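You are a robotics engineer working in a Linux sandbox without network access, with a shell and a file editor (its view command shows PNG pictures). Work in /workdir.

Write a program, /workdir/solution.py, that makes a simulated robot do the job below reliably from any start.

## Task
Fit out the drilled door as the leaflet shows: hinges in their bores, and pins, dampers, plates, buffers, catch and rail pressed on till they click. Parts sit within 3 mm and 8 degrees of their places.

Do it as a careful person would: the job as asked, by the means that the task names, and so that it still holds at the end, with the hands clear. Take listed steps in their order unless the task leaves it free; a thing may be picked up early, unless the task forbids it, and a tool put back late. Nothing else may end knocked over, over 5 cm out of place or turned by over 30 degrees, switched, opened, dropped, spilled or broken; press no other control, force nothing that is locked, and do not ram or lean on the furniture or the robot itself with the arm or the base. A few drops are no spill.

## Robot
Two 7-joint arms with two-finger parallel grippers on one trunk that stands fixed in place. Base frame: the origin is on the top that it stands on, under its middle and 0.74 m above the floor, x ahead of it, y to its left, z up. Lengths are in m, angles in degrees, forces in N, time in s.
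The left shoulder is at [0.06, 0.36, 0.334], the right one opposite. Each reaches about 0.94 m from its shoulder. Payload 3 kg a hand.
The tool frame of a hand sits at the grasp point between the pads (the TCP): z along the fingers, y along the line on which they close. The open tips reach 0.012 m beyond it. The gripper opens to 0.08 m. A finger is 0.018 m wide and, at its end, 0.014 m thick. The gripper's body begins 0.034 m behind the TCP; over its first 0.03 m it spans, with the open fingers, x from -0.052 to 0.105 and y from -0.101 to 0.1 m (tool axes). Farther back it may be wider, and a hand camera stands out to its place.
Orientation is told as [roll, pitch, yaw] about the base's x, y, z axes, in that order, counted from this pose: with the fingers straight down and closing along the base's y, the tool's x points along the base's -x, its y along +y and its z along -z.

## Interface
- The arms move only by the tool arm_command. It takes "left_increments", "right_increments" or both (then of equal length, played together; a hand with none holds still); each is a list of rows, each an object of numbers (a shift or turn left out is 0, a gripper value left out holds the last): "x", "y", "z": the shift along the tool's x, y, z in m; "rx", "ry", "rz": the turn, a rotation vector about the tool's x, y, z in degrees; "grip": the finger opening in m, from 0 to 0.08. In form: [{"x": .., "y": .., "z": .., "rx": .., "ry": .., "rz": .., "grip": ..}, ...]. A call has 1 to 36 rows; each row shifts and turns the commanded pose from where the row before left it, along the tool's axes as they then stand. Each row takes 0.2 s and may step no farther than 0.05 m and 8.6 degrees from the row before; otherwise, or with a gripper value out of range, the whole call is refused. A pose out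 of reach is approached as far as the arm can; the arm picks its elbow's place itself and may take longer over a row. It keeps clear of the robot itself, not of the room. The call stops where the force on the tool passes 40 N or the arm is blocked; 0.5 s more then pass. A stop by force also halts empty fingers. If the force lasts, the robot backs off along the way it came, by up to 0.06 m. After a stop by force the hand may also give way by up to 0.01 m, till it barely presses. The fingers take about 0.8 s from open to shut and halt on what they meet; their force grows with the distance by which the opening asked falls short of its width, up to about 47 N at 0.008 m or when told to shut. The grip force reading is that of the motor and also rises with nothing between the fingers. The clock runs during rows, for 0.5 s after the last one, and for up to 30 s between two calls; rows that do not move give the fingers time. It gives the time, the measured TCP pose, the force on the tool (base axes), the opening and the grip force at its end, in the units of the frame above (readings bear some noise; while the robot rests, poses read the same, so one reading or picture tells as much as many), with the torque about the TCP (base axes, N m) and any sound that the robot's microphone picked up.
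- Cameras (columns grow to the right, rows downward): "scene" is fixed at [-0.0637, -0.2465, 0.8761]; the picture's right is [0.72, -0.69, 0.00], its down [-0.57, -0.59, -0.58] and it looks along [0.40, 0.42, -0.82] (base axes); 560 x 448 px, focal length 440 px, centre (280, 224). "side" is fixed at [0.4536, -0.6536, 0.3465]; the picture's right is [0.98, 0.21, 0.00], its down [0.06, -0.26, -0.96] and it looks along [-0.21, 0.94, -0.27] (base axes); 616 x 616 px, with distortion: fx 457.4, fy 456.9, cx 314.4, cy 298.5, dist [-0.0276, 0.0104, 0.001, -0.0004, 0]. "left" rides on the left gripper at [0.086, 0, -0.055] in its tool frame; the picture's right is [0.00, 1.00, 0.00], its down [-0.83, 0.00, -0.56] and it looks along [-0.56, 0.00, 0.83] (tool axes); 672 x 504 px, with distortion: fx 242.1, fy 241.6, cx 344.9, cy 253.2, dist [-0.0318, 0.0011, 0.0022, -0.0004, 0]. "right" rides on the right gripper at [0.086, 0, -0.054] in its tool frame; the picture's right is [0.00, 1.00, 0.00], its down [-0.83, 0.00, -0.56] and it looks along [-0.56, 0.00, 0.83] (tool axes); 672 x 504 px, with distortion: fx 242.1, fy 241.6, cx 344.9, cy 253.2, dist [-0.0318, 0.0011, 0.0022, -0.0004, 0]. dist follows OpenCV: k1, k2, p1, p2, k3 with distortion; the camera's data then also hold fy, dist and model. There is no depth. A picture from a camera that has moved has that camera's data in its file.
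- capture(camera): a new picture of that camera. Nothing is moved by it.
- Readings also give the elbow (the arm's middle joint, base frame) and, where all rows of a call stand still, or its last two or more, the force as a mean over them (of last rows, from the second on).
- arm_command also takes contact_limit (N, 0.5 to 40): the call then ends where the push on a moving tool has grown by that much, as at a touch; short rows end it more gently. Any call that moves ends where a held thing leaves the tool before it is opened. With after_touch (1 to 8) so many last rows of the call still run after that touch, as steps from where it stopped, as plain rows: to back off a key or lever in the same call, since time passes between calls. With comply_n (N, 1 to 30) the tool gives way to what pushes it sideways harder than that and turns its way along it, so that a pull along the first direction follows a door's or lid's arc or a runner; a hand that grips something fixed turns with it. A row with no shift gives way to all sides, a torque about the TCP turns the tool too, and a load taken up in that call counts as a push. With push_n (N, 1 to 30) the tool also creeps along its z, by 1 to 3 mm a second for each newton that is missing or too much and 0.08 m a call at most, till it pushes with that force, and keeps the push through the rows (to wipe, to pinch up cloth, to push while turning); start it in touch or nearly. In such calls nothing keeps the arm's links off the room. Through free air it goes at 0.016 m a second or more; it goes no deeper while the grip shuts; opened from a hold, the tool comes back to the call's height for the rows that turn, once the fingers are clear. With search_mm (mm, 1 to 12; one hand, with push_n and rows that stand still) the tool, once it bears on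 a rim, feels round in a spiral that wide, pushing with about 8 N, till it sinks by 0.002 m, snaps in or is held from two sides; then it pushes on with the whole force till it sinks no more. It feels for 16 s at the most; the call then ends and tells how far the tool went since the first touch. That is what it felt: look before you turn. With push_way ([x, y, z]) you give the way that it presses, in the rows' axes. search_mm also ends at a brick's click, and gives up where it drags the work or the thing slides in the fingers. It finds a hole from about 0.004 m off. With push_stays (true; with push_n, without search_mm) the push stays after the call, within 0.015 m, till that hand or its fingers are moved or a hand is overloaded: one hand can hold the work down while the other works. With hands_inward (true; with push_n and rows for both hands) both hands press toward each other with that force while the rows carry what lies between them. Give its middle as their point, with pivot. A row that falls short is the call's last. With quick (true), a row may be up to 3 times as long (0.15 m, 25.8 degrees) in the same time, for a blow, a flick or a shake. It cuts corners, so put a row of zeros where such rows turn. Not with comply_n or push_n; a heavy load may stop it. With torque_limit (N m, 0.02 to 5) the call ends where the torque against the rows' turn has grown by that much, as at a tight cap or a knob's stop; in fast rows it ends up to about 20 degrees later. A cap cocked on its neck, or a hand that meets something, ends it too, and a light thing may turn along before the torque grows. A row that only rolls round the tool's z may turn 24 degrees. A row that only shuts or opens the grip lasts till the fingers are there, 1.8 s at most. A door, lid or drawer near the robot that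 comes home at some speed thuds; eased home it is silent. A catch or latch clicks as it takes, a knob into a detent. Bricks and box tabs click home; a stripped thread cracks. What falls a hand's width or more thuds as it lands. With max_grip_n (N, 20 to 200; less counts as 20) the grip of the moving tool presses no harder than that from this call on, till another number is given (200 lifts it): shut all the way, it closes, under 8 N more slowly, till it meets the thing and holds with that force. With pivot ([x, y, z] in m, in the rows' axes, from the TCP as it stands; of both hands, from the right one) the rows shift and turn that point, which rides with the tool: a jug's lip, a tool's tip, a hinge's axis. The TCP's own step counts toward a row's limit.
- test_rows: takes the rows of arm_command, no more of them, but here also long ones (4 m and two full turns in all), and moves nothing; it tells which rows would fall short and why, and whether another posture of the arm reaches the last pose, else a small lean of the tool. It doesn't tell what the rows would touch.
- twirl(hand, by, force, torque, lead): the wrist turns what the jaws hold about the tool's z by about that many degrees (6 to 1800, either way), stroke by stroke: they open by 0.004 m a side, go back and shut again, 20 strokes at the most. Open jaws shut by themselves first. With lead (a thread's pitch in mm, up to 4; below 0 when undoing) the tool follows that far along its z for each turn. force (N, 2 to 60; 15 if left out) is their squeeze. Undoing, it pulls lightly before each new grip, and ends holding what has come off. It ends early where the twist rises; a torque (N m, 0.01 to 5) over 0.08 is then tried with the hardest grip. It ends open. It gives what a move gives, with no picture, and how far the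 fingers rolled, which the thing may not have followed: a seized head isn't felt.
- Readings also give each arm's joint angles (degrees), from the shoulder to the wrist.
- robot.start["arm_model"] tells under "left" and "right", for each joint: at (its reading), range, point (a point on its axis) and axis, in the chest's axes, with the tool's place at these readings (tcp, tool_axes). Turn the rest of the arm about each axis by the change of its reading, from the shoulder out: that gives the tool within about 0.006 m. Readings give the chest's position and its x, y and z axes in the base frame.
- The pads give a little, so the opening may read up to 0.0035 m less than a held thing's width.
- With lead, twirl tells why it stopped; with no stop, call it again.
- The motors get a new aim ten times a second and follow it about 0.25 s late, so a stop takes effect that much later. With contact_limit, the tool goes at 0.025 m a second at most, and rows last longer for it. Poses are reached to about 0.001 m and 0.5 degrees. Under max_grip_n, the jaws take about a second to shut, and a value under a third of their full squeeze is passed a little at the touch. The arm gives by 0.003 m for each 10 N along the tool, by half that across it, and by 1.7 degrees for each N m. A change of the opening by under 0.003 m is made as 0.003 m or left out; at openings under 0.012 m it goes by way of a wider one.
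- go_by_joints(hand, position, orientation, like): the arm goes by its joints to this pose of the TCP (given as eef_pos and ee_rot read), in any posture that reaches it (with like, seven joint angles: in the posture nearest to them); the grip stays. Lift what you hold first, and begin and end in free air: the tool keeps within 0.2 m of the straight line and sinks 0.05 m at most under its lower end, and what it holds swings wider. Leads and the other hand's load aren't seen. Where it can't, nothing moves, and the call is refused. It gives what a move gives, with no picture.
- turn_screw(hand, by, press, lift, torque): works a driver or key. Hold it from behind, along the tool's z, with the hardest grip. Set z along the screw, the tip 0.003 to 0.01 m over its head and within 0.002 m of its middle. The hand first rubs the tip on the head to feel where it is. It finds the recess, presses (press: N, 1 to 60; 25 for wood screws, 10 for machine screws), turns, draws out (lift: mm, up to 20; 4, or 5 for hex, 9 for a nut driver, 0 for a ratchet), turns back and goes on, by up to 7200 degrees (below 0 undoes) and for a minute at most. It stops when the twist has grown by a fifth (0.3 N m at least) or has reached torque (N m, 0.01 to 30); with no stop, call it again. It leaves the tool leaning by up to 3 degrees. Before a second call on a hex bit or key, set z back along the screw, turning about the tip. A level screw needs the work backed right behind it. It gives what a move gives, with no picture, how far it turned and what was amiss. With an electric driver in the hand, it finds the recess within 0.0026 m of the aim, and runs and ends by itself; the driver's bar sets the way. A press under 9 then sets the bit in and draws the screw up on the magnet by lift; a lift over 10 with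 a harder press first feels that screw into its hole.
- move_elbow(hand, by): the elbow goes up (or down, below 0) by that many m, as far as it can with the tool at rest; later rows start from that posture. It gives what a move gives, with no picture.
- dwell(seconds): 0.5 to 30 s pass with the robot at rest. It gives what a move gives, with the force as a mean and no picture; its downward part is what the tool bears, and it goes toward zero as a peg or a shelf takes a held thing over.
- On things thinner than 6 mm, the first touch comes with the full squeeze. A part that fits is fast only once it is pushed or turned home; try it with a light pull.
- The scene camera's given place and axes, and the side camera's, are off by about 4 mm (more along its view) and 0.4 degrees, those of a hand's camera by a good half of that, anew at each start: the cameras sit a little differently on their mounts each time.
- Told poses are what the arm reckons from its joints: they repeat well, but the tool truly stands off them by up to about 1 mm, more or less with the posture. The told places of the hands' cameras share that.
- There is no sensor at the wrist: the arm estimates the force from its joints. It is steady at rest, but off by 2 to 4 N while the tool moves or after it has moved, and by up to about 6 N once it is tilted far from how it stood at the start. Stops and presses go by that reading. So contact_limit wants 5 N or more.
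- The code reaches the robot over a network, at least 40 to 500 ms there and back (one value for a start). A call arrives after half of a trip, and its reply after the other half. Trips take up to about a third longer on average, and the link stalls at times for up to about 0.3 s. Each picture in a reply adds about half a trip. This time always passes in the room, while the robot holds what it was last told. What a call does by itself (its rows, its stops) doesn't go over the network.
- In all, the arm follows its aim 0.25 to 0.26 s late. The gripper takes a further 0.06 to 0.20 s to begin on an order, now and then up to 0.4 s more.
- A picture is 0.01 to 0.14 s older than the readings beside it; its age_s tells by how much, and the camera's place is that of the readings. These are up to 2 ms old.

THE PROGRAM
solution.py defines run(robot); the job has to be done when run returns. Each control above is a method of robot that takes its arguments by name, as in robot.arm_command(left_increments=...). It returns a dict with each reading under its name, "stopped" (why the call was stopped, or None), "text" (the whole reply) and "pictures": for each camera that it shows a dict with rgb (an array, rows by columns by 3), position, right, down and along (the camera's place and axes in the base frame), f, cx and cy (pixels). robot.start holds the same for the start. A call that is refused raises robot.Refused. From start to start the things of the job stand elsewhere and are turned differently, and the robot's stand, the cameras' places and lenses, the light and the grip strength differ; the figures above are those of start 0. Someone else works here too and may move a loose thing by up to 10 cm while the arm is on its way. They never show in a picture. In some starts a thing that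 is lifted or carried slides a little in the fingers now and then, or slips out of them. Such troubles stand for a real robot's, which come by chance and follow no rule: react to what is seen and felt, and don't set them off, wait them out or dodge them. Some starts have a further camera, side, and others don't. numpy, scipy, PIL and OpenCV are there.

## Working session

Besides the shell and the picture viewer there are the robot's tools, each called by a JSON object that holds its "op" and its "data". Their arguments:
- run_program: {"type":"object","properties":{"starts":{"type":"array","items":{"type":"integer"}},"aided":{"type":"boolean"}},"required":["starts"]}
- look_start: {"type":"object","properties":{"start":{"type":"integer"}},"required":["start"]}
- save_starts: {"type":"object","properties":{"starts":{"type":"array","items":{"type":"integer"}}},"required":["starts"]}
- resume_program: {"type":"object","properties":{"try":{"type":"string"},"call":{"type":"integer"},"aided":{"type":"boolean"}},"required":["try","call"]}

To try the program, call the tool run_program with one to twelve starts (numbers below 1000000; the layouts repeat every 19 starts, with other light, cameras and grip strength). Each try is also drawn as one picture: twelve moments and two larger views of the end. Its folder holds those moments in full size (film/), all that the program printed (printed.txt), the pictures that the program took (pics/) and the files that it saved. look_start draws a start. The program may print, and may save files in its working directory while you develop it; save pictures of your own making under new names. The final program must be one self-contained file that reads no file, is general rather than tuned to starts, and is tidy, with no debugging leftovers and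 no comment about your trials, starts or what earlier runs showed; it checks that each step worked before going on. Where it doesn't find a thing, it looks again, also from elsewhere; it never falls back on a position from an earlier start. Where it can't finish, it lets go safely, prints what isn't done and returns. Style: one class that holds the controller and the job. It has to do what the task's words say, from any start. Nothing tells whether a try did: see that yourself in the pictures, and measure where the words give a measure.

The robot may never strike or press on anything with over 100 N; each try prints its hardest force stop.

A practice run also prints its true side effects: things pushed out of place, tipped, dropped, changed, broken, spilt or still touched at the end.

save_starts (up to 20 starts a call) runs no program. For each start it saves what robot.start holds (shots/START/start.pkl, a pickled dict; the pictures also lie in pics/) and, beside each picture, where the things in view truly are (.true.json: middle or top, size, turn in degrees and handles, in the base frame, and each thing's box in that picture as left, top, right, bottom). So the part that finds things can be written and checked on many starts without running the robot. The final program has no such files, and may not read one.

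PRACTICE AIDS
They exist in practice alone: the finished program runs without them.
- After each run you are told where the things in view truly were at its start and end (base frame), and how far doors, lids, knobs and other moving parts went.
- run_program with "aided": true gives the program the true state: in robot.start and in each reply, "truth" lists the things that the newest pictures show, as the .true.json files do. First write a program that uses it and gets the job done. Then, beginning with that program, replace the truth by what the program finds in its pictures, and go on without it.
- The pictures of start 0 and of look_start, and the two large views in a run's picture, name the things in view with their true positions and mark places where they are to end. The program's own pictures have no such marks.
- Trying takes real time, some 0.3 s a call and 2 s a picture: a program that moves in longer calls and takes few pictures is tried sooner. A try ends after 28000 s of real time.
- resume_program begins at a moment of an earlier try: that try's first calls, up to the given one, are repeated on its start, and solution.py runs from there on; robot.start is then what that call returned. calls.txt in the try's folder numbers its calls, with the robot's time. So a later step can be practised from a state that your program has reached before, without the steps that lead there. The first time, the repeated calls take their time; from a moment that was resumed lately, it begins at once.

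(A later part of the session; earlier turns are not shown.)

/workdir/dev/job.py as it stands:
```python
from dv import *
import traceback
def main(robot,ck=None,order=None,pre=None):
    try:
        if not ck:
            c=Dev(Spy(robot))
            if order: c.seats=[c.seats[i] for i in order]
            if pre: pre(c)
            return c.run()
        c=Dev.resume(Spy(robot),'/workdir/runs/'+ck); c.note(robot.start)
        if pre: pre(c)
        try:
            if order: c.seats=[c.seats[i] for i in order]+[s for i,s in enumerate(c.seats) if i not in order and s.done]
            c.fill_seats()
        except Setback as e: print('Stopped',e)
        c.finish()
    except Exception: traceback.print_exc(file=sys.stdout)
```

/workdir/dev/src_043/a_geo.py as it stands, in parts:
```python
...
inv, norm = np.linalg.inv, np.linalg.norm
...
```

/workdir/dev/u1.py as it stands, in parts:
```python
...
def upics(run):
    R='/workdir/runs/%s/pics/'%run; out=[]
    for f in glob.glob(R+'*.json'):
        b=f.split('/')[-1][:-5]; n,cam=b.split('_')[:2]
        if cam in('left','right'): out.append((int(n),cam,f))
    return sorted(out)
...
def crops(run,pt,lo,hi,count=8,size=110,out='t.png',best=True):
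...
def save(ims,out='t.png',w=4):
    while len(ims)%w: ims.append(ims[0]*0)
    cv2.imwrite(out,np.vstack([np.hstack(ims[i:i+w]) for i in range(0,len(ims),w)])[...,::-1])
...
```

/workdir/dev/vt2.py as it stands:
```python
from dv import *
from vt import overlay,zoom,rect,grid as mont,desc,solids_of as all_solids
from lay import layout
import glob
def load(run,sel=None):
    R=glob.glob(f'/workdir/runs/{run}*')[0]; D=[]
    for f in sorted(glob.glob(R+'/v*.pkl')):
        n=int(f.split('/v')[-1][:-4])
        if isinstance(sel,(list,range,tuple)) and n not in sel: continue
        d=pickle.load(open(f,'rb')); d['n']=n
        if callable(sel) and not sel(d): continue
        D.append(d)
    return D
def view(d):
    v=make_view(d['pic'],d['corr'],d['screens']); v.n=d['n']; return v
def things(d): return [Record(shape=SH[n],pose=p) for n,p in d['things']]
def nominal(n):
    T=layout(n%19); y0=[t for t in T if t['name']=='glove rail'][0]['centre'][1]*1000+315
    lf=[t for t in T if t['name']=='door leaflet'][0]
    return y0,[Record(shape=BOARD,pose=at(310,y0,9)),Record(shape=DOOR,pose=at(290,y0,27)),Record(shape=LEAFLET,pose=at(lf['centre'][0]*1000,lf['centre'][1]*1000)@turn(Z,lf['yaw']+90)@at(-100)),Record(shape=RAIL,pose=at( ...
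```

View /workdir/runs/045_start1033/film.png

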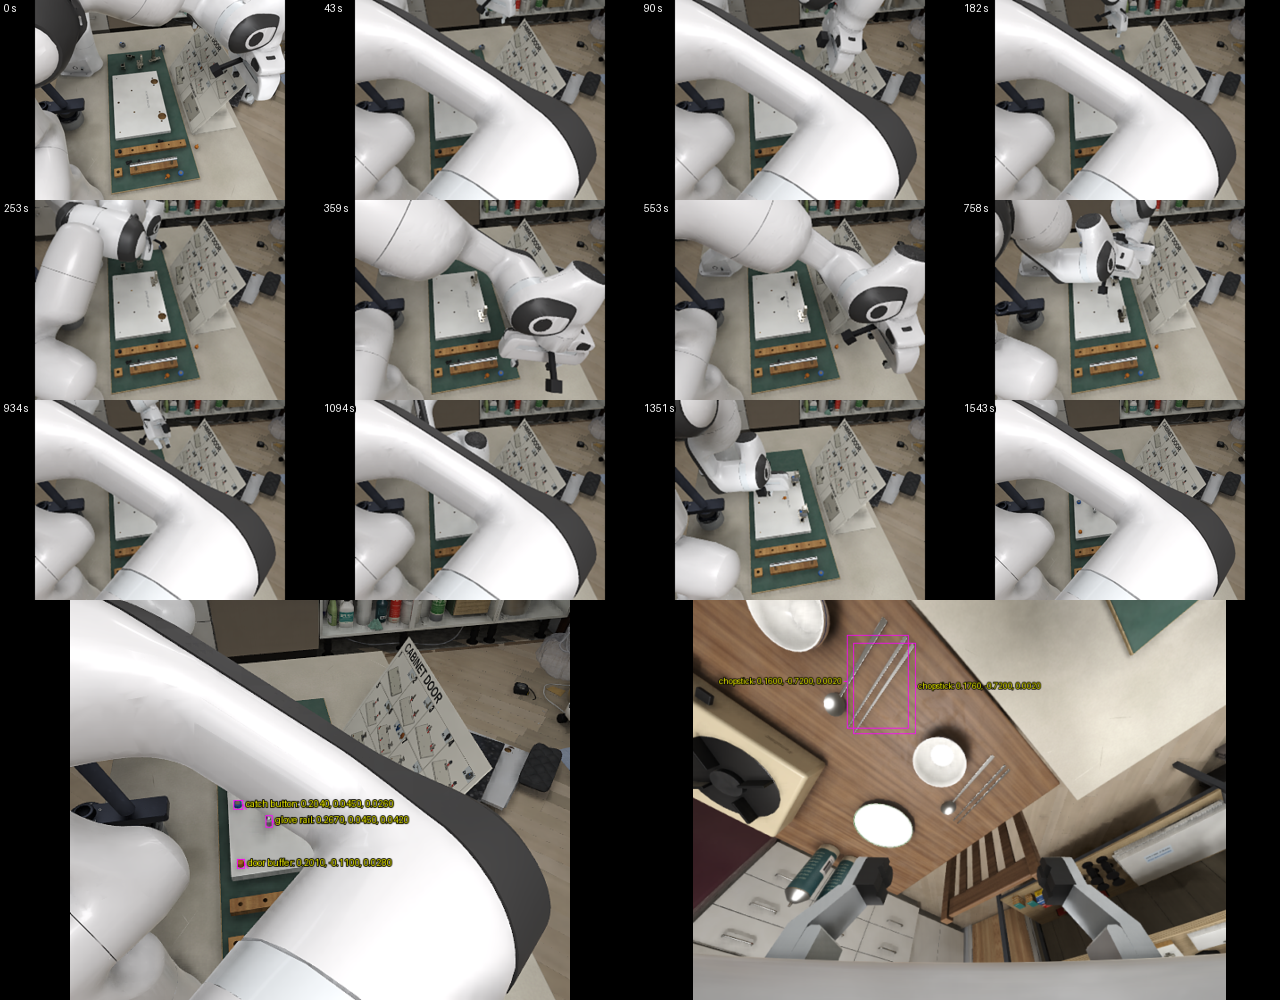

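```bash
cd /workdir/dev && cat > u5.py <<'E'
from u1 import *
ims=[]
for run,pts,back in (('045_start1023',([373,225,35],),(330,100)),('045_start1030',([373,174,35],),(330,100)),('045_start1033',([382,149,48],),(330,100))):
    last=upics(run)[-1][0]
    for pt in pts:
        ims+=[cv2.resize(i,(300,300)) for i in crops(run,pt,last-back[0],last,3,80,best=True)]
        ims+=[cv2.resize(i,(300,300)) for i in crops(run,pt,last-back[1],last,2,80,best=True)]
save(ims,w=5)
E
PYTHONPATH=. python3 u5.py; head -c 1200 ../runs/045_start1033/calls.txt
```

```text
1 1.8 s arm_command
2 3.0 s arm_command
3 4.8 s go_by_joints
4 6.5 s go_by_joints
5 8.3 s go_by_joints
6 8.3 s capture
7 10.3 s go_by_joints
8 12.4 s go_by_joints
9 14.3 s go_by_joints
10 16.2 s go_by_joints
11 16.2 s capture
12 23.3 s go_by_joints
13 25.2 s go_by_joints
14 28.0 s go_by_joints
15 30.8 s go_by_joints
16 30.9 s capture
17 33.8 s go_by_joints
18 33.8 s capture
19 36.8 s go_by_joints
20 36.9 s capture
21 39.8 s go_by_joints
22 39.8 s capture
23 43.1 s go_by_joints
24 45.5 s go_by_joints
25 48.4 s go_by_joints
26 51.2 s go_by_joints
27 51.2 s capture
28 54.1 s go_by_joints
29 54.2 s capture
30 57.2 s go_by_joints
31 57.3 s capture
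32 60.1 s go_by_joints
33 60.2 s capture
34 62.4 s go_by_joints
35 64.3 s go_by_joints
36 66.3 s go_by_joints
37 68.7 s go_by_joints
38 68.7 s capture
39 70.8 s go_by_joints
40 70.9 s capture
41 73.2 s go_by_joints
42 75.7 s go_by_joints
43 75.8 s capture
44 79.0 s go_by_joints
45 79.0 s capture
46 84.4 s go_by_joints
47 84.4 s capture
48 86.7 s go_by_joints
49 88.3 s go_by_joints
50 89.9 s go_by_joints
51 91.0 s go_by_joints
52 91.1 s capture
53 93.0 s go_by_joints
54 93.0 s capture
55 110.5 s go_by_joints
56 113.6 s go_by_joints
57 115.7 s gTraceback (most recent call last):
  File "/workdir/dev/u5.py", line 1, in <module>
    from u1 import *
  File "/workdir/dev/u1.py", line 1, in <module>
    from vt2 import *
  File "/workdir/dev/vt2.py", line 1, in <module>
    from dv import *
  File "/workdir/dev/dv.py", line 3, in <module>
    from d_ctl import *
  File "/workdir/dev/src/d_ctl.py", line 1, in <module>
    from c_vis import *
  File "/workdir/dev/src/c_vis.py", line 1, in <module>
    from b_things import *
  File "/workdir/dev/src/b_things.py", line 1, in <module>
    from a_geo import *
  File "/workdir/dev/src/a_geo.py", line 10, in <module>
    import cv2
ModuleNotFoundError: No module named 'cv2'
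```

View /workdir/dev/t.png

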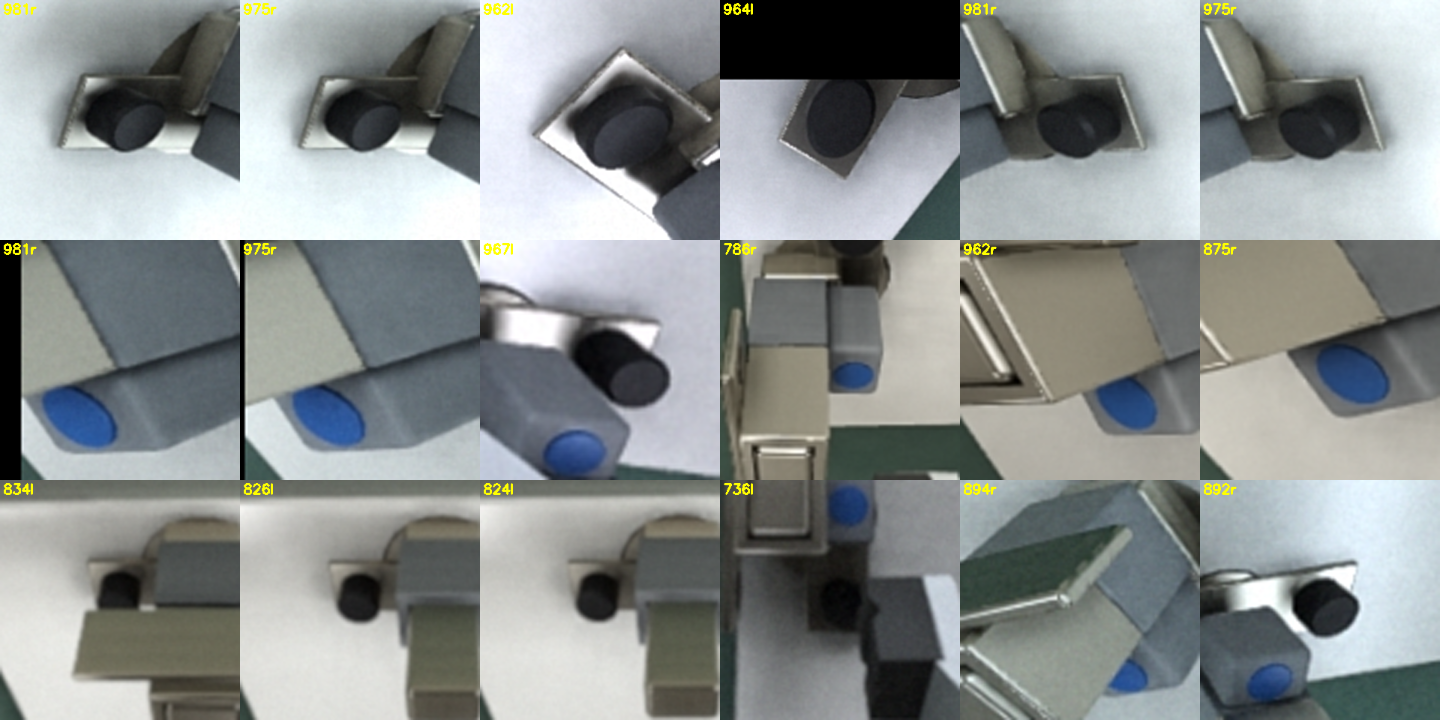

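```bash
cd /workdir/dev && python3 u5.py && ls -l t.png
```

```text
-rw-r--r-- 1 agent agent 1234268 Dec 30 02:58 t.png
```

View /workdir/dev/t.png

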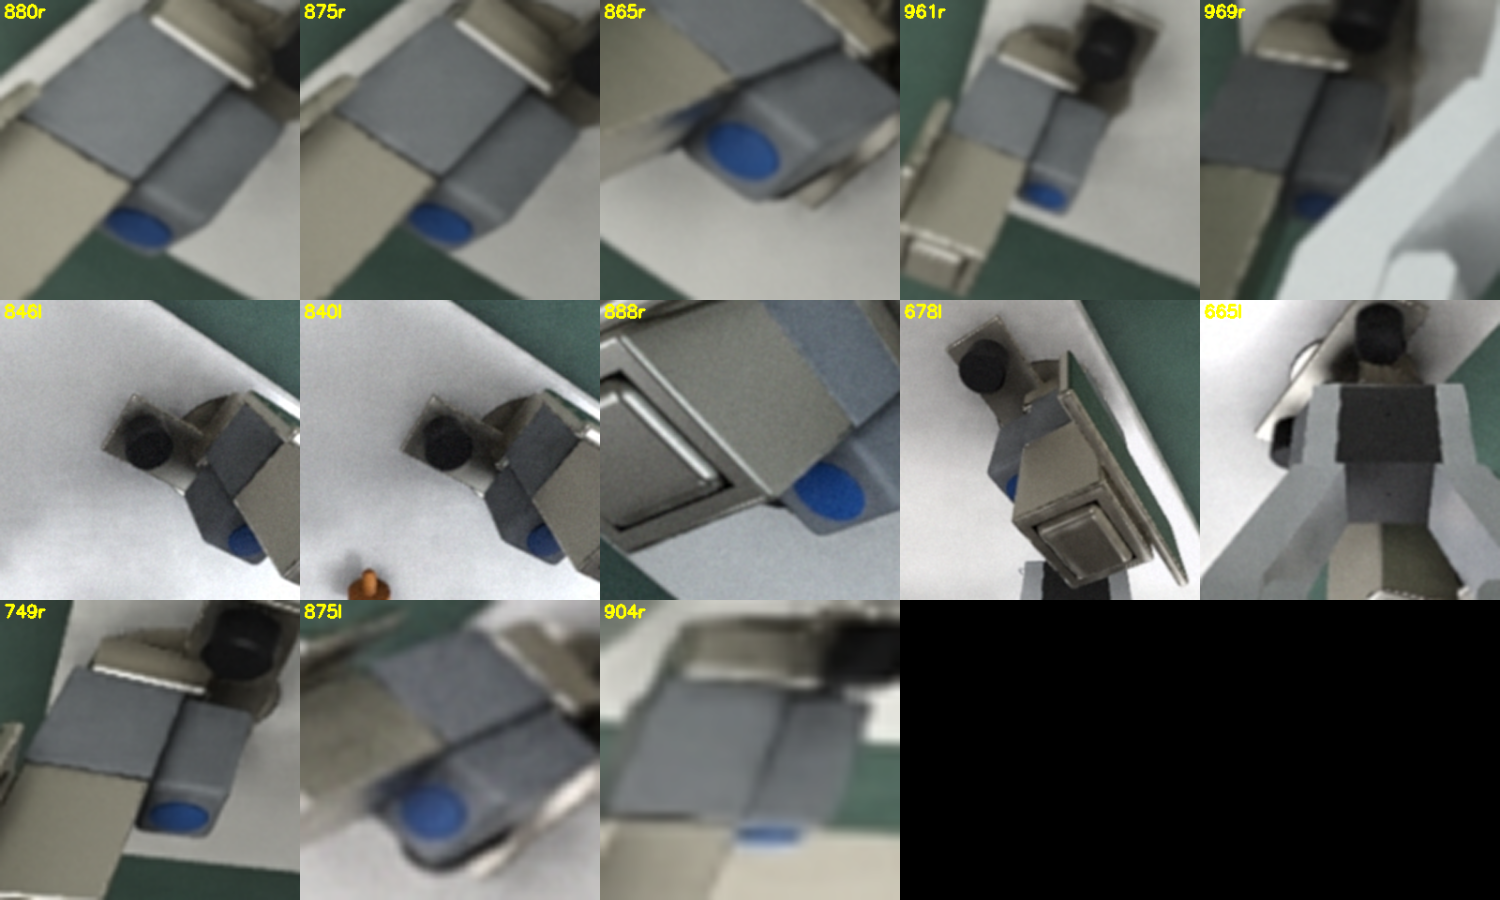

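```bash
cd /workdir/dev && cat > u6.py <<'E'
from u1 import *
run='045_start1023'; pt=np.array([373,225,35.])
C=[]
for n,cam,f in upics(run):
    d=json.load(open(f)); o=np.array(d['position'])*1000; w=pt-o
    if n>300 and o[1]>205 and w@d['along']>0.55*norm(w) and norm(w)<330: C.append(n)
print(C)
ims=[]
for n in C[::-1]:
    ims+=[cv2.resize(i,(240,240)) for i in crops(run,pt,n,n,1,80)]
save(ims[:18],w=6)
E
python3 u6.py
```

```text
[320, 322, 334, 337, 477, 479, 482, 486, 611, 614, 656, 659, 698, 811, 813, 822]
```

View /workdir/dev/t.png

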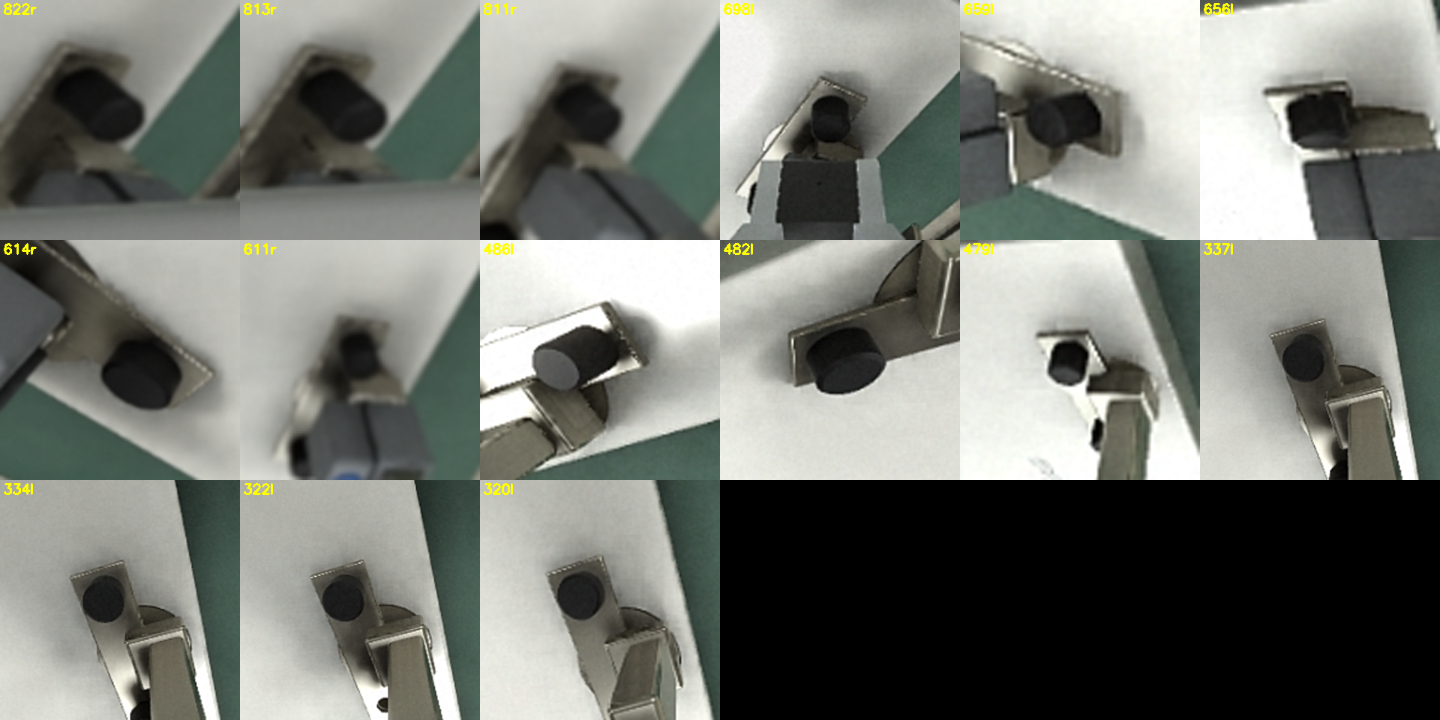

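```bash
cd /workdir && grep -n "stopped on its way" -B22 solution.py | sed -n 1,90p; for s in 1024 1025 1026 1027 1029 1032; do echo == $s; grep -v -E "^[0-9]+ [0-9.]+ s [a-z_]+$" runs/045_start$s/calls.txt | head -5; cat runs/045_start$s/printed.txt | head -20; done
```

```text
1061-    def travel(self, arm, goal):
1062-        """Goes to these joint angles round all that is known; tells whether it arrived."""
1063-        way_out, joints = self.gateway(arm, arm.pose, arm.joints, rise=50 * (arm.balks == 3 and arm.pose[2, 3] < 360))
1064-        if joints is not None:
1065-            self.glide(arm, way_out, step=20)
1066-        route = self.route(arm, goal)
1067-        arrived = bool(route) and all(self.swing(arm, joints) for joints in route)
1068-        arm.balks = 0 if arrived else arm.balks % 3 + 1
1069-        return arrived
1070-
1071-    def go_above(self, arm, pose, like=None):
1072-        """Goes to where the straight way down to a pose begins; tells whether any of that way is left."""
1073-        for _ in range(3):
1074-            joints, cost = best_postures(arm, pose[None], *((arm.joints, 0) if like is None else (like, 0.1)))
1075-            entry = self.gateway(arm, pose, joints[0])[1]
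1076-            if np.isfinite(cost[0]) and self.travel(arm, joints[0] if entry is None else entry):
1077-                return entry is not None
1078-        raise Setback("no free way for the %s arm" % arm.name)
1079-
1080-    def go_to(self, arm, pose, like=None):
1081-        if self.go_above(arm, pose, like) and not self.glide(arm, pose):
1082-            self.shun(arm, arm.joints)
1083:            raise Setback("the %s hand is stopped on its way" % arm.name)
== 1024
Trying again: no free way for the right arm
Trying again: no free way for the left arm
Trying again: the right hand is stopped on its way
The door is fitted out.
== 1025
Trying again: the pin has slipped away
Trying again: the pin has slipped away
Trying again: no damper within reach
Trying again: the plate has slipped away
Trying again: the plate does not click
The door is fitted out.
== 1026
Trying again: the plate does not click
The door is fitted out.
== 1027
Trying again: the left hand is stopped on its way
Trying again: the left hand is stopped on its way
The door is fitted out.
== 1029
Trying again: the plate has been moved
Trying again: the plate is not where it was
The door is fitted out.
== 1032
Trying again: the buffer has slid in the fingers
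Trying again: the buffer cannot be fitted as it is held
Trying again: the hands cannot meet
Trying again: the hands cannot meet
Trying again: the buffer cannot be fitted as it is held
Trying again: no free way for the right arm
Trying again: the buffer has slipped away
Trying again: the hands cannot meet
Trying again: the buffer has slipped away
The door is fitted out.
```

```bash
cd /workdir && sed -n 815,1135p solution.py
```

```text
class DoorFitter:
    def __init__(self, robot):
        self.robot = robot
        self.random = np.random.default_rng(0)
        self.arms, self.fixed = [], [TABLE, *TRUNK]
        for name, model in robot.start["arm_model"].items():
            sign = np.sign(model["axis"][0][2])
            shoulder = 1000 * np.add(robot.start["chest position"], model["point"][1])
            self.arms.append(Record(name=name, signs=np.array([sign, 1] * 3 + [sign]), limits=np.array(model["range"]),
                                    shoulder=shoulder, side=np.sign(shoulder[1]), correction=np.eye(4), load=None,
                                    parked=np.array([-45, -30, 0, 141, 0, 69, 0.0]), refused=[], balks=0))
            foot = shift(shoulder * [1, 1, 0])
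            self.fixed += [cylinder(66, 0, 280, foot), cylinder(98, 0, 150, foot),
                           box(-160, -40, -95, 95, 0, 120, foot)]
        self.unknown = ceiling(290)
        self.board = self.door = self.leaflet = self.door_in_overview = None
        self.parts, self.mislaid, self.doubts = [], [], []
        self.seats = [Record(shape=form, pose=pose, part=None, done=False, steps=0, misses=0) for form, pose in SEATS]
        self.pins_to_press = [seat for seat in self.seats if seat.shape is PIN]
        self.door_in_doubt = False
        self.clicks = self.snags = 0
        self.note(robot.start)

    # ------------------------------------------------------------ what is where

    def things(self, *but):
        return [thing for thing in (self.board, self.door, self.leaflet, *self.parts)
                if thing and not any(thing is one for one in but)]

    def scenery(self, *but):
        return np.concatenate([self.fixed] + [solids_of(thing) for thing in self.things(*but)])

    def supports(self):
        return np.concatenate([[TABLE], solids_of(self.board), solids_of(self.door)])

    def on_board(self, door_pose):
        return at(z=self.board.pose[2, 3] + DOOR_THICKNESS - door_pose[2, 3]) @ door_pose

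    def other(self, arm):
        return self.arms[arm is self.arms[0]]

    def body(self, arm):
        upper, lower, _ = arm_solids(arm, arm.joints)
        return np.concatenate([upper, lower, place(arm.pose, hand_solids(arm.opening))])

    def add_part(self, form, pose, score):
        self.parts.append(Record(shape=form, pose=pose, rating=score, seat=None, tries=0, moves=0))
        return self.parts[-1]

    def relocate(self, thing, pose):
        for part in self.parts if thing is self.door else ():
            if part.seat:
                part.pose = pose @ inv(thing.pose) @ part.pose
        thing.pose = pose

    def lose(self, part):
        """Forgets a part and marks the place for a new look."""
        self.parts = [one for one in self.parts if one is not part]
        self.mislaid.append(centre(part) * [1, 1, 0])
        self.unseat(part)

    def unseat(self, part):
        if part.seat:
            part.seat.part, part.seat.done, part.seat = None, False, None

    def note(self, reply):
        for arm in self.arms:
            roll, pitch, yaw = reply[arm.name + "_ee_rot"]
            pose = (shift(1000 * np.array(reply[arm.name + "_eef_pos"]))
                    @ turn(Z, yaw) @ turn(Y, pitch) @ turn(X, roll) @ DOWN)
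            if arm.load:
                arm.load.pose = pose @ inv(arm.pose) @ arm.load.pose
            arm.pose = pose
            arm.joints = np.array(reply[arm.name + "_joint angles"])
            arm.opening = 1000 * reply[arm.name + "_finger_gap"]
            arm.force = np.array(reply[arm.name + "_contact_force"])
        self.clicks += sum(row.count("snap") + row.count("click") for row in reply["text"].splitlines()
                           if row.startswith("heard"))
        for arm in self.arms:
            if arm.load and arm.opening < 1.5:
                part, arm.load = arm.load, None
                self.lose(part)
                raise Setback("the %s has slipped away" % part.shape.name)
        return reply

    # ------------------------------------------------------------ moving

    def command(self, arm, rows, **options):
        return self.note(self.robot.arm_command(**{arm.name + "_increments": rows}, **options))

    def glide(self, arm, goal, step=15, **options):
        """Moves the tool in a straight line; tells whether the move ran to its end."""
        change = inv(arm.pose) @ goal
        spin = turn_vector(change)
        count = min(int(max(norm(change[:3, 3]) / step, norm(spin) / 6)) + 1, MOST_ROWS)
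        rows = [dict(zip(("x", "y", "z", "rx", "ry", "rz"),
                         np.r_[put(turn(spin, -i / count), change[:3, 3]) / 1000 / count, spin / count].tolist()))
                for i in range(count)]
        return not self.command(arm, rows, **options)["stopped"]

    def shun(self, arm, joints):
        """Notes a posture that the arm will not take."""
        arm.refused = arm.refused[-5:] + [joints]

    def steer(self, arm, goal):
        """Brings the tool precisely to a pose close by, through free air."""
        for tolerance in 0.4, 0.6, 0.8:
            self.glide(arm, goal)
            if norm((arm.pose - goal)[:2, 3]) < tolerance:
                return
        if norm((arm.pose - goal)[:3, 3]) > 2:
            self.shun(arm, arm.joints)
            raise Setback("the hand does not get where it should")

    def lift(self, arm, height):
        if height > 0:
            self.glide(arm, at(z=height) @ arm.pose)

    def grip(self, arm, opening):
        self.command(arm, [{"grip": float(min(opening, 80)) / 1000}])

    def spread(self, arm):
        """Opens the fingers out of the camera's view, well above the table."""
        if arm.opening < 70 and not arm.load:
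            self.lift(arm, 115 - arm.pose[2, 3])
            self.grip(arm, 80)

    def carried(self, arm):
        """The solids of the hand and its load, in the tool's frame."""
        load = [place(inv(arm.pose) @ arm.load.pose, arm.load.shape.solids)] if arm.load else []
        return np.concatenate([hand_solids(arm.opening), *load])

    def gateway(self, arm, pose, like, rise=0):
        """Where a free, straight way up from a tool pose leaves the low space, and the joint angles there."""
        carried = self.carried(arm)
        if not rise and not 0 < -clearance(place(pose, carried), self.unknown) < 150:
            return pose, None
        slants = np.vstack([Z, unit(Z / 10 - pose[:3, 2]), (turn(Z, np.arange(0, 360, 45)) @ turn(Y, 20))[:, :3, 2],
                            unit(Z + self.random.uniform(-1, 1, (60, 3)) * [1, 1, 0])])
        spins = self.random.normal(0, 14, slants.shape) * (np.arange(len(slants)) >= 10)[:, None]
        depth = -clearance(place(pose @ turn(spins), carried), self.unknown)
        moves = slants * (np.clip(depth, rise, 160)[:, None] + 4) / np.maximum(slants[:, 2:], 0.55)
        trails = shift(np.linspace(0, moves, 9, axis=1)) @ pose @ turn(np.linspace(0, spins, 9, axis=1))
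        gaps = clearance(place(trails, carried), [*self.scenery(arm.load), *self.body(self.other(arm))])
        joints, cost = best_postures(arm, trails[:, -1], like, pull=0.03)
        cost += (3 * np.exp(-gaps[:, 1:].min(1) / 4) + 3 * np.exp(-gaps[:, -1] / 8) + 5 * (1 - slants[:, 2])
                 + norm(spins, axis=1) / 12 + spins.any(1))
        return trails[cost.argmin(), -1], joints[cost.argmin()] if np.isfinite(cost.min()) else None

    def room(self, arm, joints):
        """The clearance of the arm and its load at each of these joint angles: from things and from the unknown."""
        upper, lower, tool = arm_solids(arm, joints)
        lower, partner = np.concatenate([lower, place(tool, self.carried(arm))], 1), self.body(self.other(arm))
        known = clearance(lower, np.concatenate([self.scenery(arm.load), partner]))
        return np.array([np.minimum(known, clearance(upper, [*partner, *TRUNK]) + 8), clearance(lower, self.unknown)])

    def passable(self, arm, start, end):
        """Whether the direct way keeps well clear of things, and leaves and enters the low space steeply."""
        joints = np.linspace(start, end, int(abs(end - start).max() / 1.5) + 4)
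        if any(abs(joints[3:] - refused).max(1).min() < min(8, abs(start - refused).max()) for refused in arm.refused):
            return False
        if arm.balks < 2 and slackness(joints).min() < min(slackness(start) - 2, slackness(end) - 2, 17):
            return False
        spots, room = arm_frames(arm, joints)[-1][:, :2, 3], self.room(arm, joints)
        slope = 2 / (1 + arm.balks)
        needed = [room[:, [i]] + [norm(joints - joints[i], axis=1) / 2, slope * norm(spots - spots[i], axis=1) - 30]
                  for i in (0, -1)]
        return (room > np.minimum(np.minimum(*needed), [[20 - 4 * arm.balks], [0]]) - 1.5).all()

    def peril(self, arm, joints):
        """Roughly the odds that the load would roll off the table if it fell at each of these joint angles."""
        if not arm.load:
            return np.zeros(joints.shape[:-1])
        spots = arm_frames(arm, joints)[-1][..., :3, 3]
        inside = (TABLE_TOP - abs(spots - self.board.pose[:3, 3])[..., :2]).min(-1)
        return np.exp(-np.maximum(inside, 0) / np.maximum(0.4 * spots[..., 2], 1))

    def waypoints(self, arm, ends):
        """Free postures that could lie on a way between two others."""
        tools = arm_frames(arm, ends)[-1]
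        raised = combine(shift(np.outer([25, 50, 80, 120, 200], Z)), tools)
        backed = (tools @ shift(np.outer([40, 100], -Z))[:, None]).reshape(-1, 4, 4)
        spots = self.random.uniform([250, -350, 120], [480, 350, 400], (60, 3)) + arm.shoulder * Y / 2
        aloft = shift(spots) @ turn(Z, self.random.uniform(-150, 150, 60)) @ DOWN
        between = np.linspace(*ends, 7)[1:-1].repeat(8, 0) + self.random.normal(0, 8, (40, 7))
        arched = arm_frames(arm, between)[-1]
        arched[:, 2, 3] = np.maximum(arched[:, 2, 3], self.random.uniform(130, 330, 40))
        nodes, cost = best_postures(arm, np.concatenate([raised, backed, aloft, arched]),
                                    np.concatenate([np.tile(ends, (37, 1)), between]), pull=0.05)
        nodes = nodes[np.isfinite(cost) & (slackness(nodes) > 17)]
        bent = np.concatenate([nodes[:10], np.linspace(*ends, 9)])
        bent = bent[(bent[:, 5] < 20) & (abs(bent[:, 4]) > 60)]
        bent[:, 5] = 20
        nodes = np.concatenate([nodes, bent])
        if arm.load:
            low = self.random.permutation(np.linspace(*ends, 5000)) + self.random.normal(0, 22, (5000, 7))
            low = low[(arm_frames(arm, low)[-1][:, 2, 3] > 105) & (self.peril(arm, low) < 0.012)
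                      & (strain_of(arm, low) < 8) & (slackness(low) > 17)]
            nodes = np.concatenate([nodes, low[:200]])
        if arm.balks:
            near = ends[0] + self.random.normal(0, 16, (5000, 7))
            near = near[(arm_frames(arm, near)[-1][:, 2, 3] > 105) & np.isfinite(strain_of(arm, near))]
            aside = norm((arm_frames(arm, near)[-1] - tools[0])[:, :2, 3], axis=1)
            nodes = np.concatenate([nodes, near[np.argsort(aside)[:60]]])
        return nodes[(self.room(arm, nodes).T > [10, 0]).all(1)]

    def route(self, arm, goal):
        """Joint angles to pass through on a free way to the goal, or None. A load is kept low over the table."""
        ends = np.array([arm.joints, goal])
        peril = self.peril(arm, np.linspace(*ends, 9))
        if peril.mean() < peril[[0, -1]].mean() + 0.004 and self.passable(arm, *ends):
            return [goal]
        nodes = np.concatenate([ends, self.waypoints(arm, ends)])
        heights = arm_frames(arm, nodes)[-1][:, 2, 3]
        toll = np.minimum(10 * strain_of(arm, nodes), 200) + heights / (4 if arm.load else 20)
        toll[1] = 0
        queue, reached = [(0, 0, [0])], set()
        while queue:
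            _, spent, path = heapq.heappop(queue)
            if path[-1] in reached or len(path) > 1 and not self.passable(arm, *nodes[path[-2:]]):
                continue
            if path[-1] == 1:
                return list(nodes[path[1:]])
            reached.add(path[-1])
            peril = self.peril(arm, np.linspace(nodes[path[-1]], nodes, 7)).mean(0)
            totals = spent + norm(nodes - nodes[path[-1]], axis=1) * (1 + 60 * peril) + toll
            for i in set(range(len(nodes))) - reached if len(path) < 6 else ():
                heapq.heappush(queue, (totals[i] + norm(nodes[i] - goal), totals[i], path + [i]))

    def swing(self, arm, goal):
        """Goes straight to these joint angles in short legs; tells whether it arrived."""
        for joints in np.linspace(arm.joints, goal, int(abs(goal - arm.joints)[:6].max() / 55) + 2)[1:]:
            tool = arm_frames(arm, joints)[-1]
            angles = Rotation.from_matrix((tool @ DOWN)[:3, :3]).as_euler("xyz", degrees=True)
            try:
                reply = self.note(self.robot.go_by_joints(hand=arm.name, position=(tool[:3, 3] / 1000).tolist(),
                                                          orientation=angles.tolist(), like=joints.tolist()))
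            except self.robot.Refused:
                self.shun(arm, joints)
                return False
            if reply["stopped"] or abs(arm.joints - joints).max() > 40:
                return False
        return True

    def travel(self, arm, goal):
        """Goes to these joint angles round all that is known; tells whether it arrived."""
        way_out, joints = self.gateway(arm, arm.pose, arm.joints, rise=50 * (arm.balks == 3 and arm.pose[2, 3] < 360))
        if joints is not None:
            self.glide(arm, way_out, step=20)
        route = self.route(arm, goal)
        arrived = bool(route) and all(self.swing(arm, joints) for joints in route)
        arm.balks = 0 if arrived else arm.balks % 3 + 1
        return arrived

    def go_above(self, arm, pose, like=None):
        """Goes to where the straight way down to a pose begins; tells whether any of that way is left."""
        for _ in range(3):
            joints, cost = best_postures(arm, pose[None], *((arm.joints, 0) if like is None else (like, 0.1)))
            entry = self.gateway(arm, pose, joints[0])[1]
            if np.isfinite(cost[0]) and self.travel(arm, joints[0] if entry is None else entry):
                return entry is not None
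        raise Setback("no free way for the %s arm" % arm.name)

    def go_to(self, arm, pose, like=None):
        if self.go_above(arm, pose, like) and not self.glide(arm, pose):
            self.shun(arm, arm.joints)
            raise Setback("the %s hand is stopped on its way" % arm.name)

    def go_near(self, arm, pose, like):
        """Goes straight to a pose if that is a short, free way, and else through the open space."""
        change = inv(arm.pose) @ pose
        trail = arm.pose @ shift(np.linspace(0, change[:3, 3], 12)) @ turn(np.linspace(0, turn_vector(change), 12))
        gaps = clearance(place(trail, self.carried(arm)), self.scenery(arm.load))
        if norm(change[:3, 3]) > 110 or abs(like - arm.joints).max() > 50 or gaps.min() < min(gaps[0], gaps[-1], 6) - 1:
            self.go_to(arm, pose, like)
        else:
            self.glide(arm, pose)

    def park(self, arm):
        if abs(arm.joints - arm.parked).max() > 10:
            self.go_to(arm, arm_frames(arm, arm.parked)[-1], arm.parked)

    def make_room(self, arm):
        """Parks the other arm; if this one bars its way, this one goes first."""
        try:
            self.park(self.other(arm))
        except Setback:
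            self.park(arm)
            self.park(self.other(arm))

    # ------------------------------------------------------------ looking

    def capture(self, arm):
        picture = self.robot.capture(camera=arm.name)["pictures"][arm.name]
        own = self.body(arm)
        own = own[norm(own[:, :3, 3] - put(arm.pose, CAMERA[:3, 3]), axis=1) > 50]
        return make_view(picture, arm.correction, np.concatenate([own, self.body(self.other(arm))]))

    def observe(self, arm, points, distance, count, target=None):
        """Takes pictures that show the points from about that distance and from different sides."""
        screens = np.concatenate([self.scenery(target), self.body(self.other(arm))])
        views, draw, size = [], self.random.uniform, 300
        while len(views) < count and size < 3000:
            tools = turn(Z, draw(-180, 180, size)) @ DOWN @ turn(Y, draw(-25, 45, size)) @ turn(X, draw(-20, 20, size))
            bearing = unit(np.c_[draw(-0.5, 0.5, size), draw(-0.45, 0.1, size), np.ones(size)])
            aim = put(CAMERA, bearing * distance * draw(0.9, 1.1 + size / 3000, (size, 1)))
            tools = shift(self.random.choice(points, size)) @ tools @ shift(-aim)
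            hands = place(tools, hand_solids(arm.opening))
            tools = tools[(clearance(hands, screens) >= 20) & (clearance(hands, self.unknown) > 2)]
            joints, cost = best_postures(arm, tools, arm.joints, pull=0.008)
            local = put(inv(tools @ CAMERA), points)
            worth = (abs(local[..., 0]) < 1.1 * local[..., 2]) & (abs(local[..., 1] / local[..., 2] + 0.35) < 0.55)
            worth = worth * np.minimum(1, distance / norm(local, axis=2)) ** 2
            eyes = (tools @ CAMERA)[:, None, :3, 3] + 0 * points
            for view in views:
                alike = (unit(eyes - points) * unit(view.pose[:3, 3] - points)).sum(2)
                near = np.minimum(1, distance / norm(view.pose[:3, 3] - points, axis=1)) ** 2
                worth *= 1 - in_sight(view, points, screens) * near * (0.4 + 0.55 * np.exp(4 * (alike - 1)))
            for i in np.nonzero(np.isfinite(cost))[0]:
```

```bash
cd /workdir/dev && cat launcher.py | head -80; cat ev.sh
```

```text
import sys; sys.path.insert(0,'/workdir/dev')
from job import main
def run(robot): main(robot)
#!/bin/bash
# ev.sh RUN: event overview
awk '/^#[0-9]/{n=$1;t=$2} /SETBACK|SEATED|PRESSED|pushed|searched|height|REFUSED|hinge off|plans/{print n,t,$0}' /workdir/runs/$1/log.txt | sed -e 's/  */ /g' -e 's/np.float64//g' -e 's/it found no way there.*like.://' -e "s/plans \([a-z]*\) .*/plan \1/" | awk '{if($3=="height"||$3=="pushed"||$3=="searched"||$3=="plan"){$1="";$2=""; printf "%s;",$0} else print $0}' | sed 's/  */ /g' | cut -c1-${W:-200}
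```

```bash
cd /workdir/dev && cat job.py | cut -c1-220 | head -120; ls -t ../runs | grep -E "^0(3[5-9]|4[01])" | head -60 | tr '\n' ' '; grep -l "stopped on its way" ../runs/*/log.txt | tail -12
```

```text
from dv import *
import traceback
def main(robot,ck=None,order=None,pre=None):
    try:
        if not ck:
            c=Dev(Spy(robot))
            if order: c.seats=[c.seats[i] for i in order]
            if pre: pre(c)
            return c.run()
        c=Dev.resume(Spy(robot),'/workdir/runs/'+ck); c.note(robot.start)
        if pre: pre(c)
        try:
            if order: c.seats=[c.seats[i] for i in order]+[s for i,s in enumerate(c.seats) if i not in order and s.done]
            c.fill_seats()
        except Setback as e: print('Stopped',e)
        c.finish()
    except Exception: traceback.print_exc(file=sys.stdout)
041_start192 041_start87 041_start193 041_start190 041_start191 041_start194 040_start87 040_start82 040_start65 040_start188 040_start38 040_start128 040_start110 040_start169 039_start97 039_start94 039_start87 039_start82 039_start65 039_start38 039_start188 039_start169 039_start128 039_start110 038_start169 037_start188 037_start93 037_start150 037_start169 037_start128 037_start131 037_start112 037_start117 037_start132 037_start125 037_start114 037_start121 036_start93 035_start93 035_start112 035_start105 035_start107 035_start109 035_start110 035_start92 035_start103 035_start108 035_start106 035_start104 035_start111 ../runs/027_start36/log.txt
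../runs/029_start75/log.txt
../runs/033_start93/log.txt
../runs/040_start188/log.txt
```

```bash
cd /workdir && for f in $(grep -l "stopped on its way" runs/*/log.txt | tail -8); do echo "== $f"; grep -B4 "stopped on its way" $f | grep -i -E "stop" | cut -c1-330 | head -4; done
```

```text
== runs/027_start36/log.txt
#806 t1377 w1882 R J err [ 0.2 -0.2  0.2] dq 5 -> [453.4  16.7 192.6] [ 26.5  12.1 -31.6] F [ 2.4 -0.3 -1.8] gap 11.1 q [93, 11, -49, 136, 67, 27, 22] stops so far: 2, the hardest at 40 N
#807 t1378 w1884 R J err [ 0.1 -0.6  0.3] dq 5 -> [ 469.6 -204.   155.4] [ 24.7  24.1 -88. ] F [ 2.4  1.8 -0.5] gap 11.1 q [79, 0, -52, 150, 111, 10, 12] stops so far: 2, the hardest at 40 N
#808 t1380 w1885 R J err [ 0.3 -0.1  0.1] dq 8 -> [ 298.6 -329.5  105.8] [   0.    14.9 -147.9] F [ 0.4  1.3 -0.7] gap 11.1 q [69, -11, -56, 166, 147, -8, 13] stops so far: 2, the hardest at 40 N
#809 t1382 w1886 R [-31.9 -11.3  50.5] x5   -> [ 284.5 -328.8   67. ] [   0.    14.8 -147.7] F [ 0.9  0.5 -0.4] gap 11.1 q [54, 0, -34, 169, 140, 5, 28] stops so far: 3, the hardest at 40 N | stopped in row 5 (right hand): the arm was blocked (arm near the robot's body); the commanded pose is now the measured one
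== runs/029_start75/log.txt
#946 t2084 w2536 R J err [ 0.4 -0.1  0.2] dq 3 -> [ 312.4 -117.4  156.6] [ -17.    16.4 -162. ] F [ 0.9  0.  -0.5] gap 11.7 q [128, 9, -107, 161, -99, -25, -75] stops so far: 1, the hardest at 40 N
#947 t2086 w2537 R J err [ 0.3 -0.7  0.2] dq 4 -> [ 231.2 -250.6  129.2] [  -0.1    0.1 -122.2] F [2.8 1.8 0.5] gap 11.7 q [132, 16, -112, 164, -145, -27, -71] stops so far: 1, the hardest at 40 N
#948 t2088 w2539 R J err [0.2 0.2 0.2] dq 1 -> [ 231.1 -249.7  104.2] [  -0.1    0.  -122.2] F [ 2.1 -0.5  1.2] gap 11.7 q [113, 9, -90, 162, -152, -20, -61] stops so far: 1, the hardest at 40 N
#949 t2091 w2541 R [-15.8  -3.5  44. ] x4   -> [ 222.  -259.    68.9] [   0.    -0.3 -122. ] F [ 2.4 -0.2  1. ] gap 11.7 q [76, 10, -59, 166, -139, -12, -81] stops so far: 2, the hardest at 40 N | stopped in row 4 (right hand): the arm was blocked (arm near the robot's body); the commanded pose is now the measured one
== runs/033_start93/log.txt
#1100 t1952 w163 R J err [ 0.   0.3 -0.4] dq 3 -> [ 486.5 -593.3  278.8] [-26.6  14.   55.7] F [-0.6  2.3  0.5] gap 25.2 q [27, -22, -54, 147, -64, 37, -38] stops so far: 2, the hardest at 42 N
#1101 t1954 w165 R J err [-0.1  0.3 -0.3] dq 2 -> [ 522.6 -444.5  192.3] [-18.1  29.  119.4] F [0.2 3.6 0.4] gap 25.2 q [67, -18, -85, 149, -99, 21, -54] stops so far: 2, the hardest at 42 N
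#1102 t1956 w167 R J err [ 0.1 -0.2  0.1] dq 2 -> [ 245.6 -290.3  104.1] [   0.     0.3 -134.8] F [-0.5  0.8 -0.7] gap 25.2 q [107, 9, -97, 163, -152, -20, -61] stops so far: 2, the hardest at 42 N
#1103 t1958 w168 R [-11.  -11.1  42.5] x4   -> [ 233.4 -290.1   71.4] [   0.3   -0.3 -135.2] F [-0.8  1.2  0. ] gap 25.2 q [71, 9, -63, 166, -141, -12, -76] stops so far: 3, the hardest at 42 N | stopped in row 4 (right hand): the arm was blocked (arm near the robot's body); the commanded pose is now the measured one
== runs/040_start188/log.txt
#436 t948 w1135 R J err [-0.3 -0.4 -0.2] dq 1 -> [ 428.8 -288.6  143.2] [ 25.1 -28.9  31.1] F [-1.7  3.   0.7] gap 11.2 q [69, -16, -67, 162, 60, 25, -92] stops so far: 2, the hardest at 40 N
#437 t951 w1137 R J err [ 0.1  0.2 -0.1] dq 1 -> [ 403.3 -329.7  122.5] [ 31.5   6.1 -55.7] F [-1.5  1.7  0.9] gap 11.2 q [69, -13, -62, 163, 106, 8, -42] stops so far: 2, the hardest at 40 N
#438 t953 w1139 R J err [-0.2  0.1  0.2] dq 2 -> [ 296.7 -328.3  105.4] [   0.    14.9 -149.7] F [-0.4  0.8  0. ] gap 11.2 q [67, -10, -57, 164, 156, -8, 3] stops so far: 2, the hardest at 40 N
#439 t955 w1140 R [-31.8 -10.3  50.5] x5   -> [ 292.3 -328.5   92. ] [   0.    14.9 -149.4] F [-0.7  0.5  0.3] gap 11.2 q [61, -7, -42, 169, 137, -2, 31] stops so far: 3, the hardest at 40 N | stopped in row 3 (right hand): the arm was blocked (arm near the robot's body); the commanded pose is now the measured one
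```

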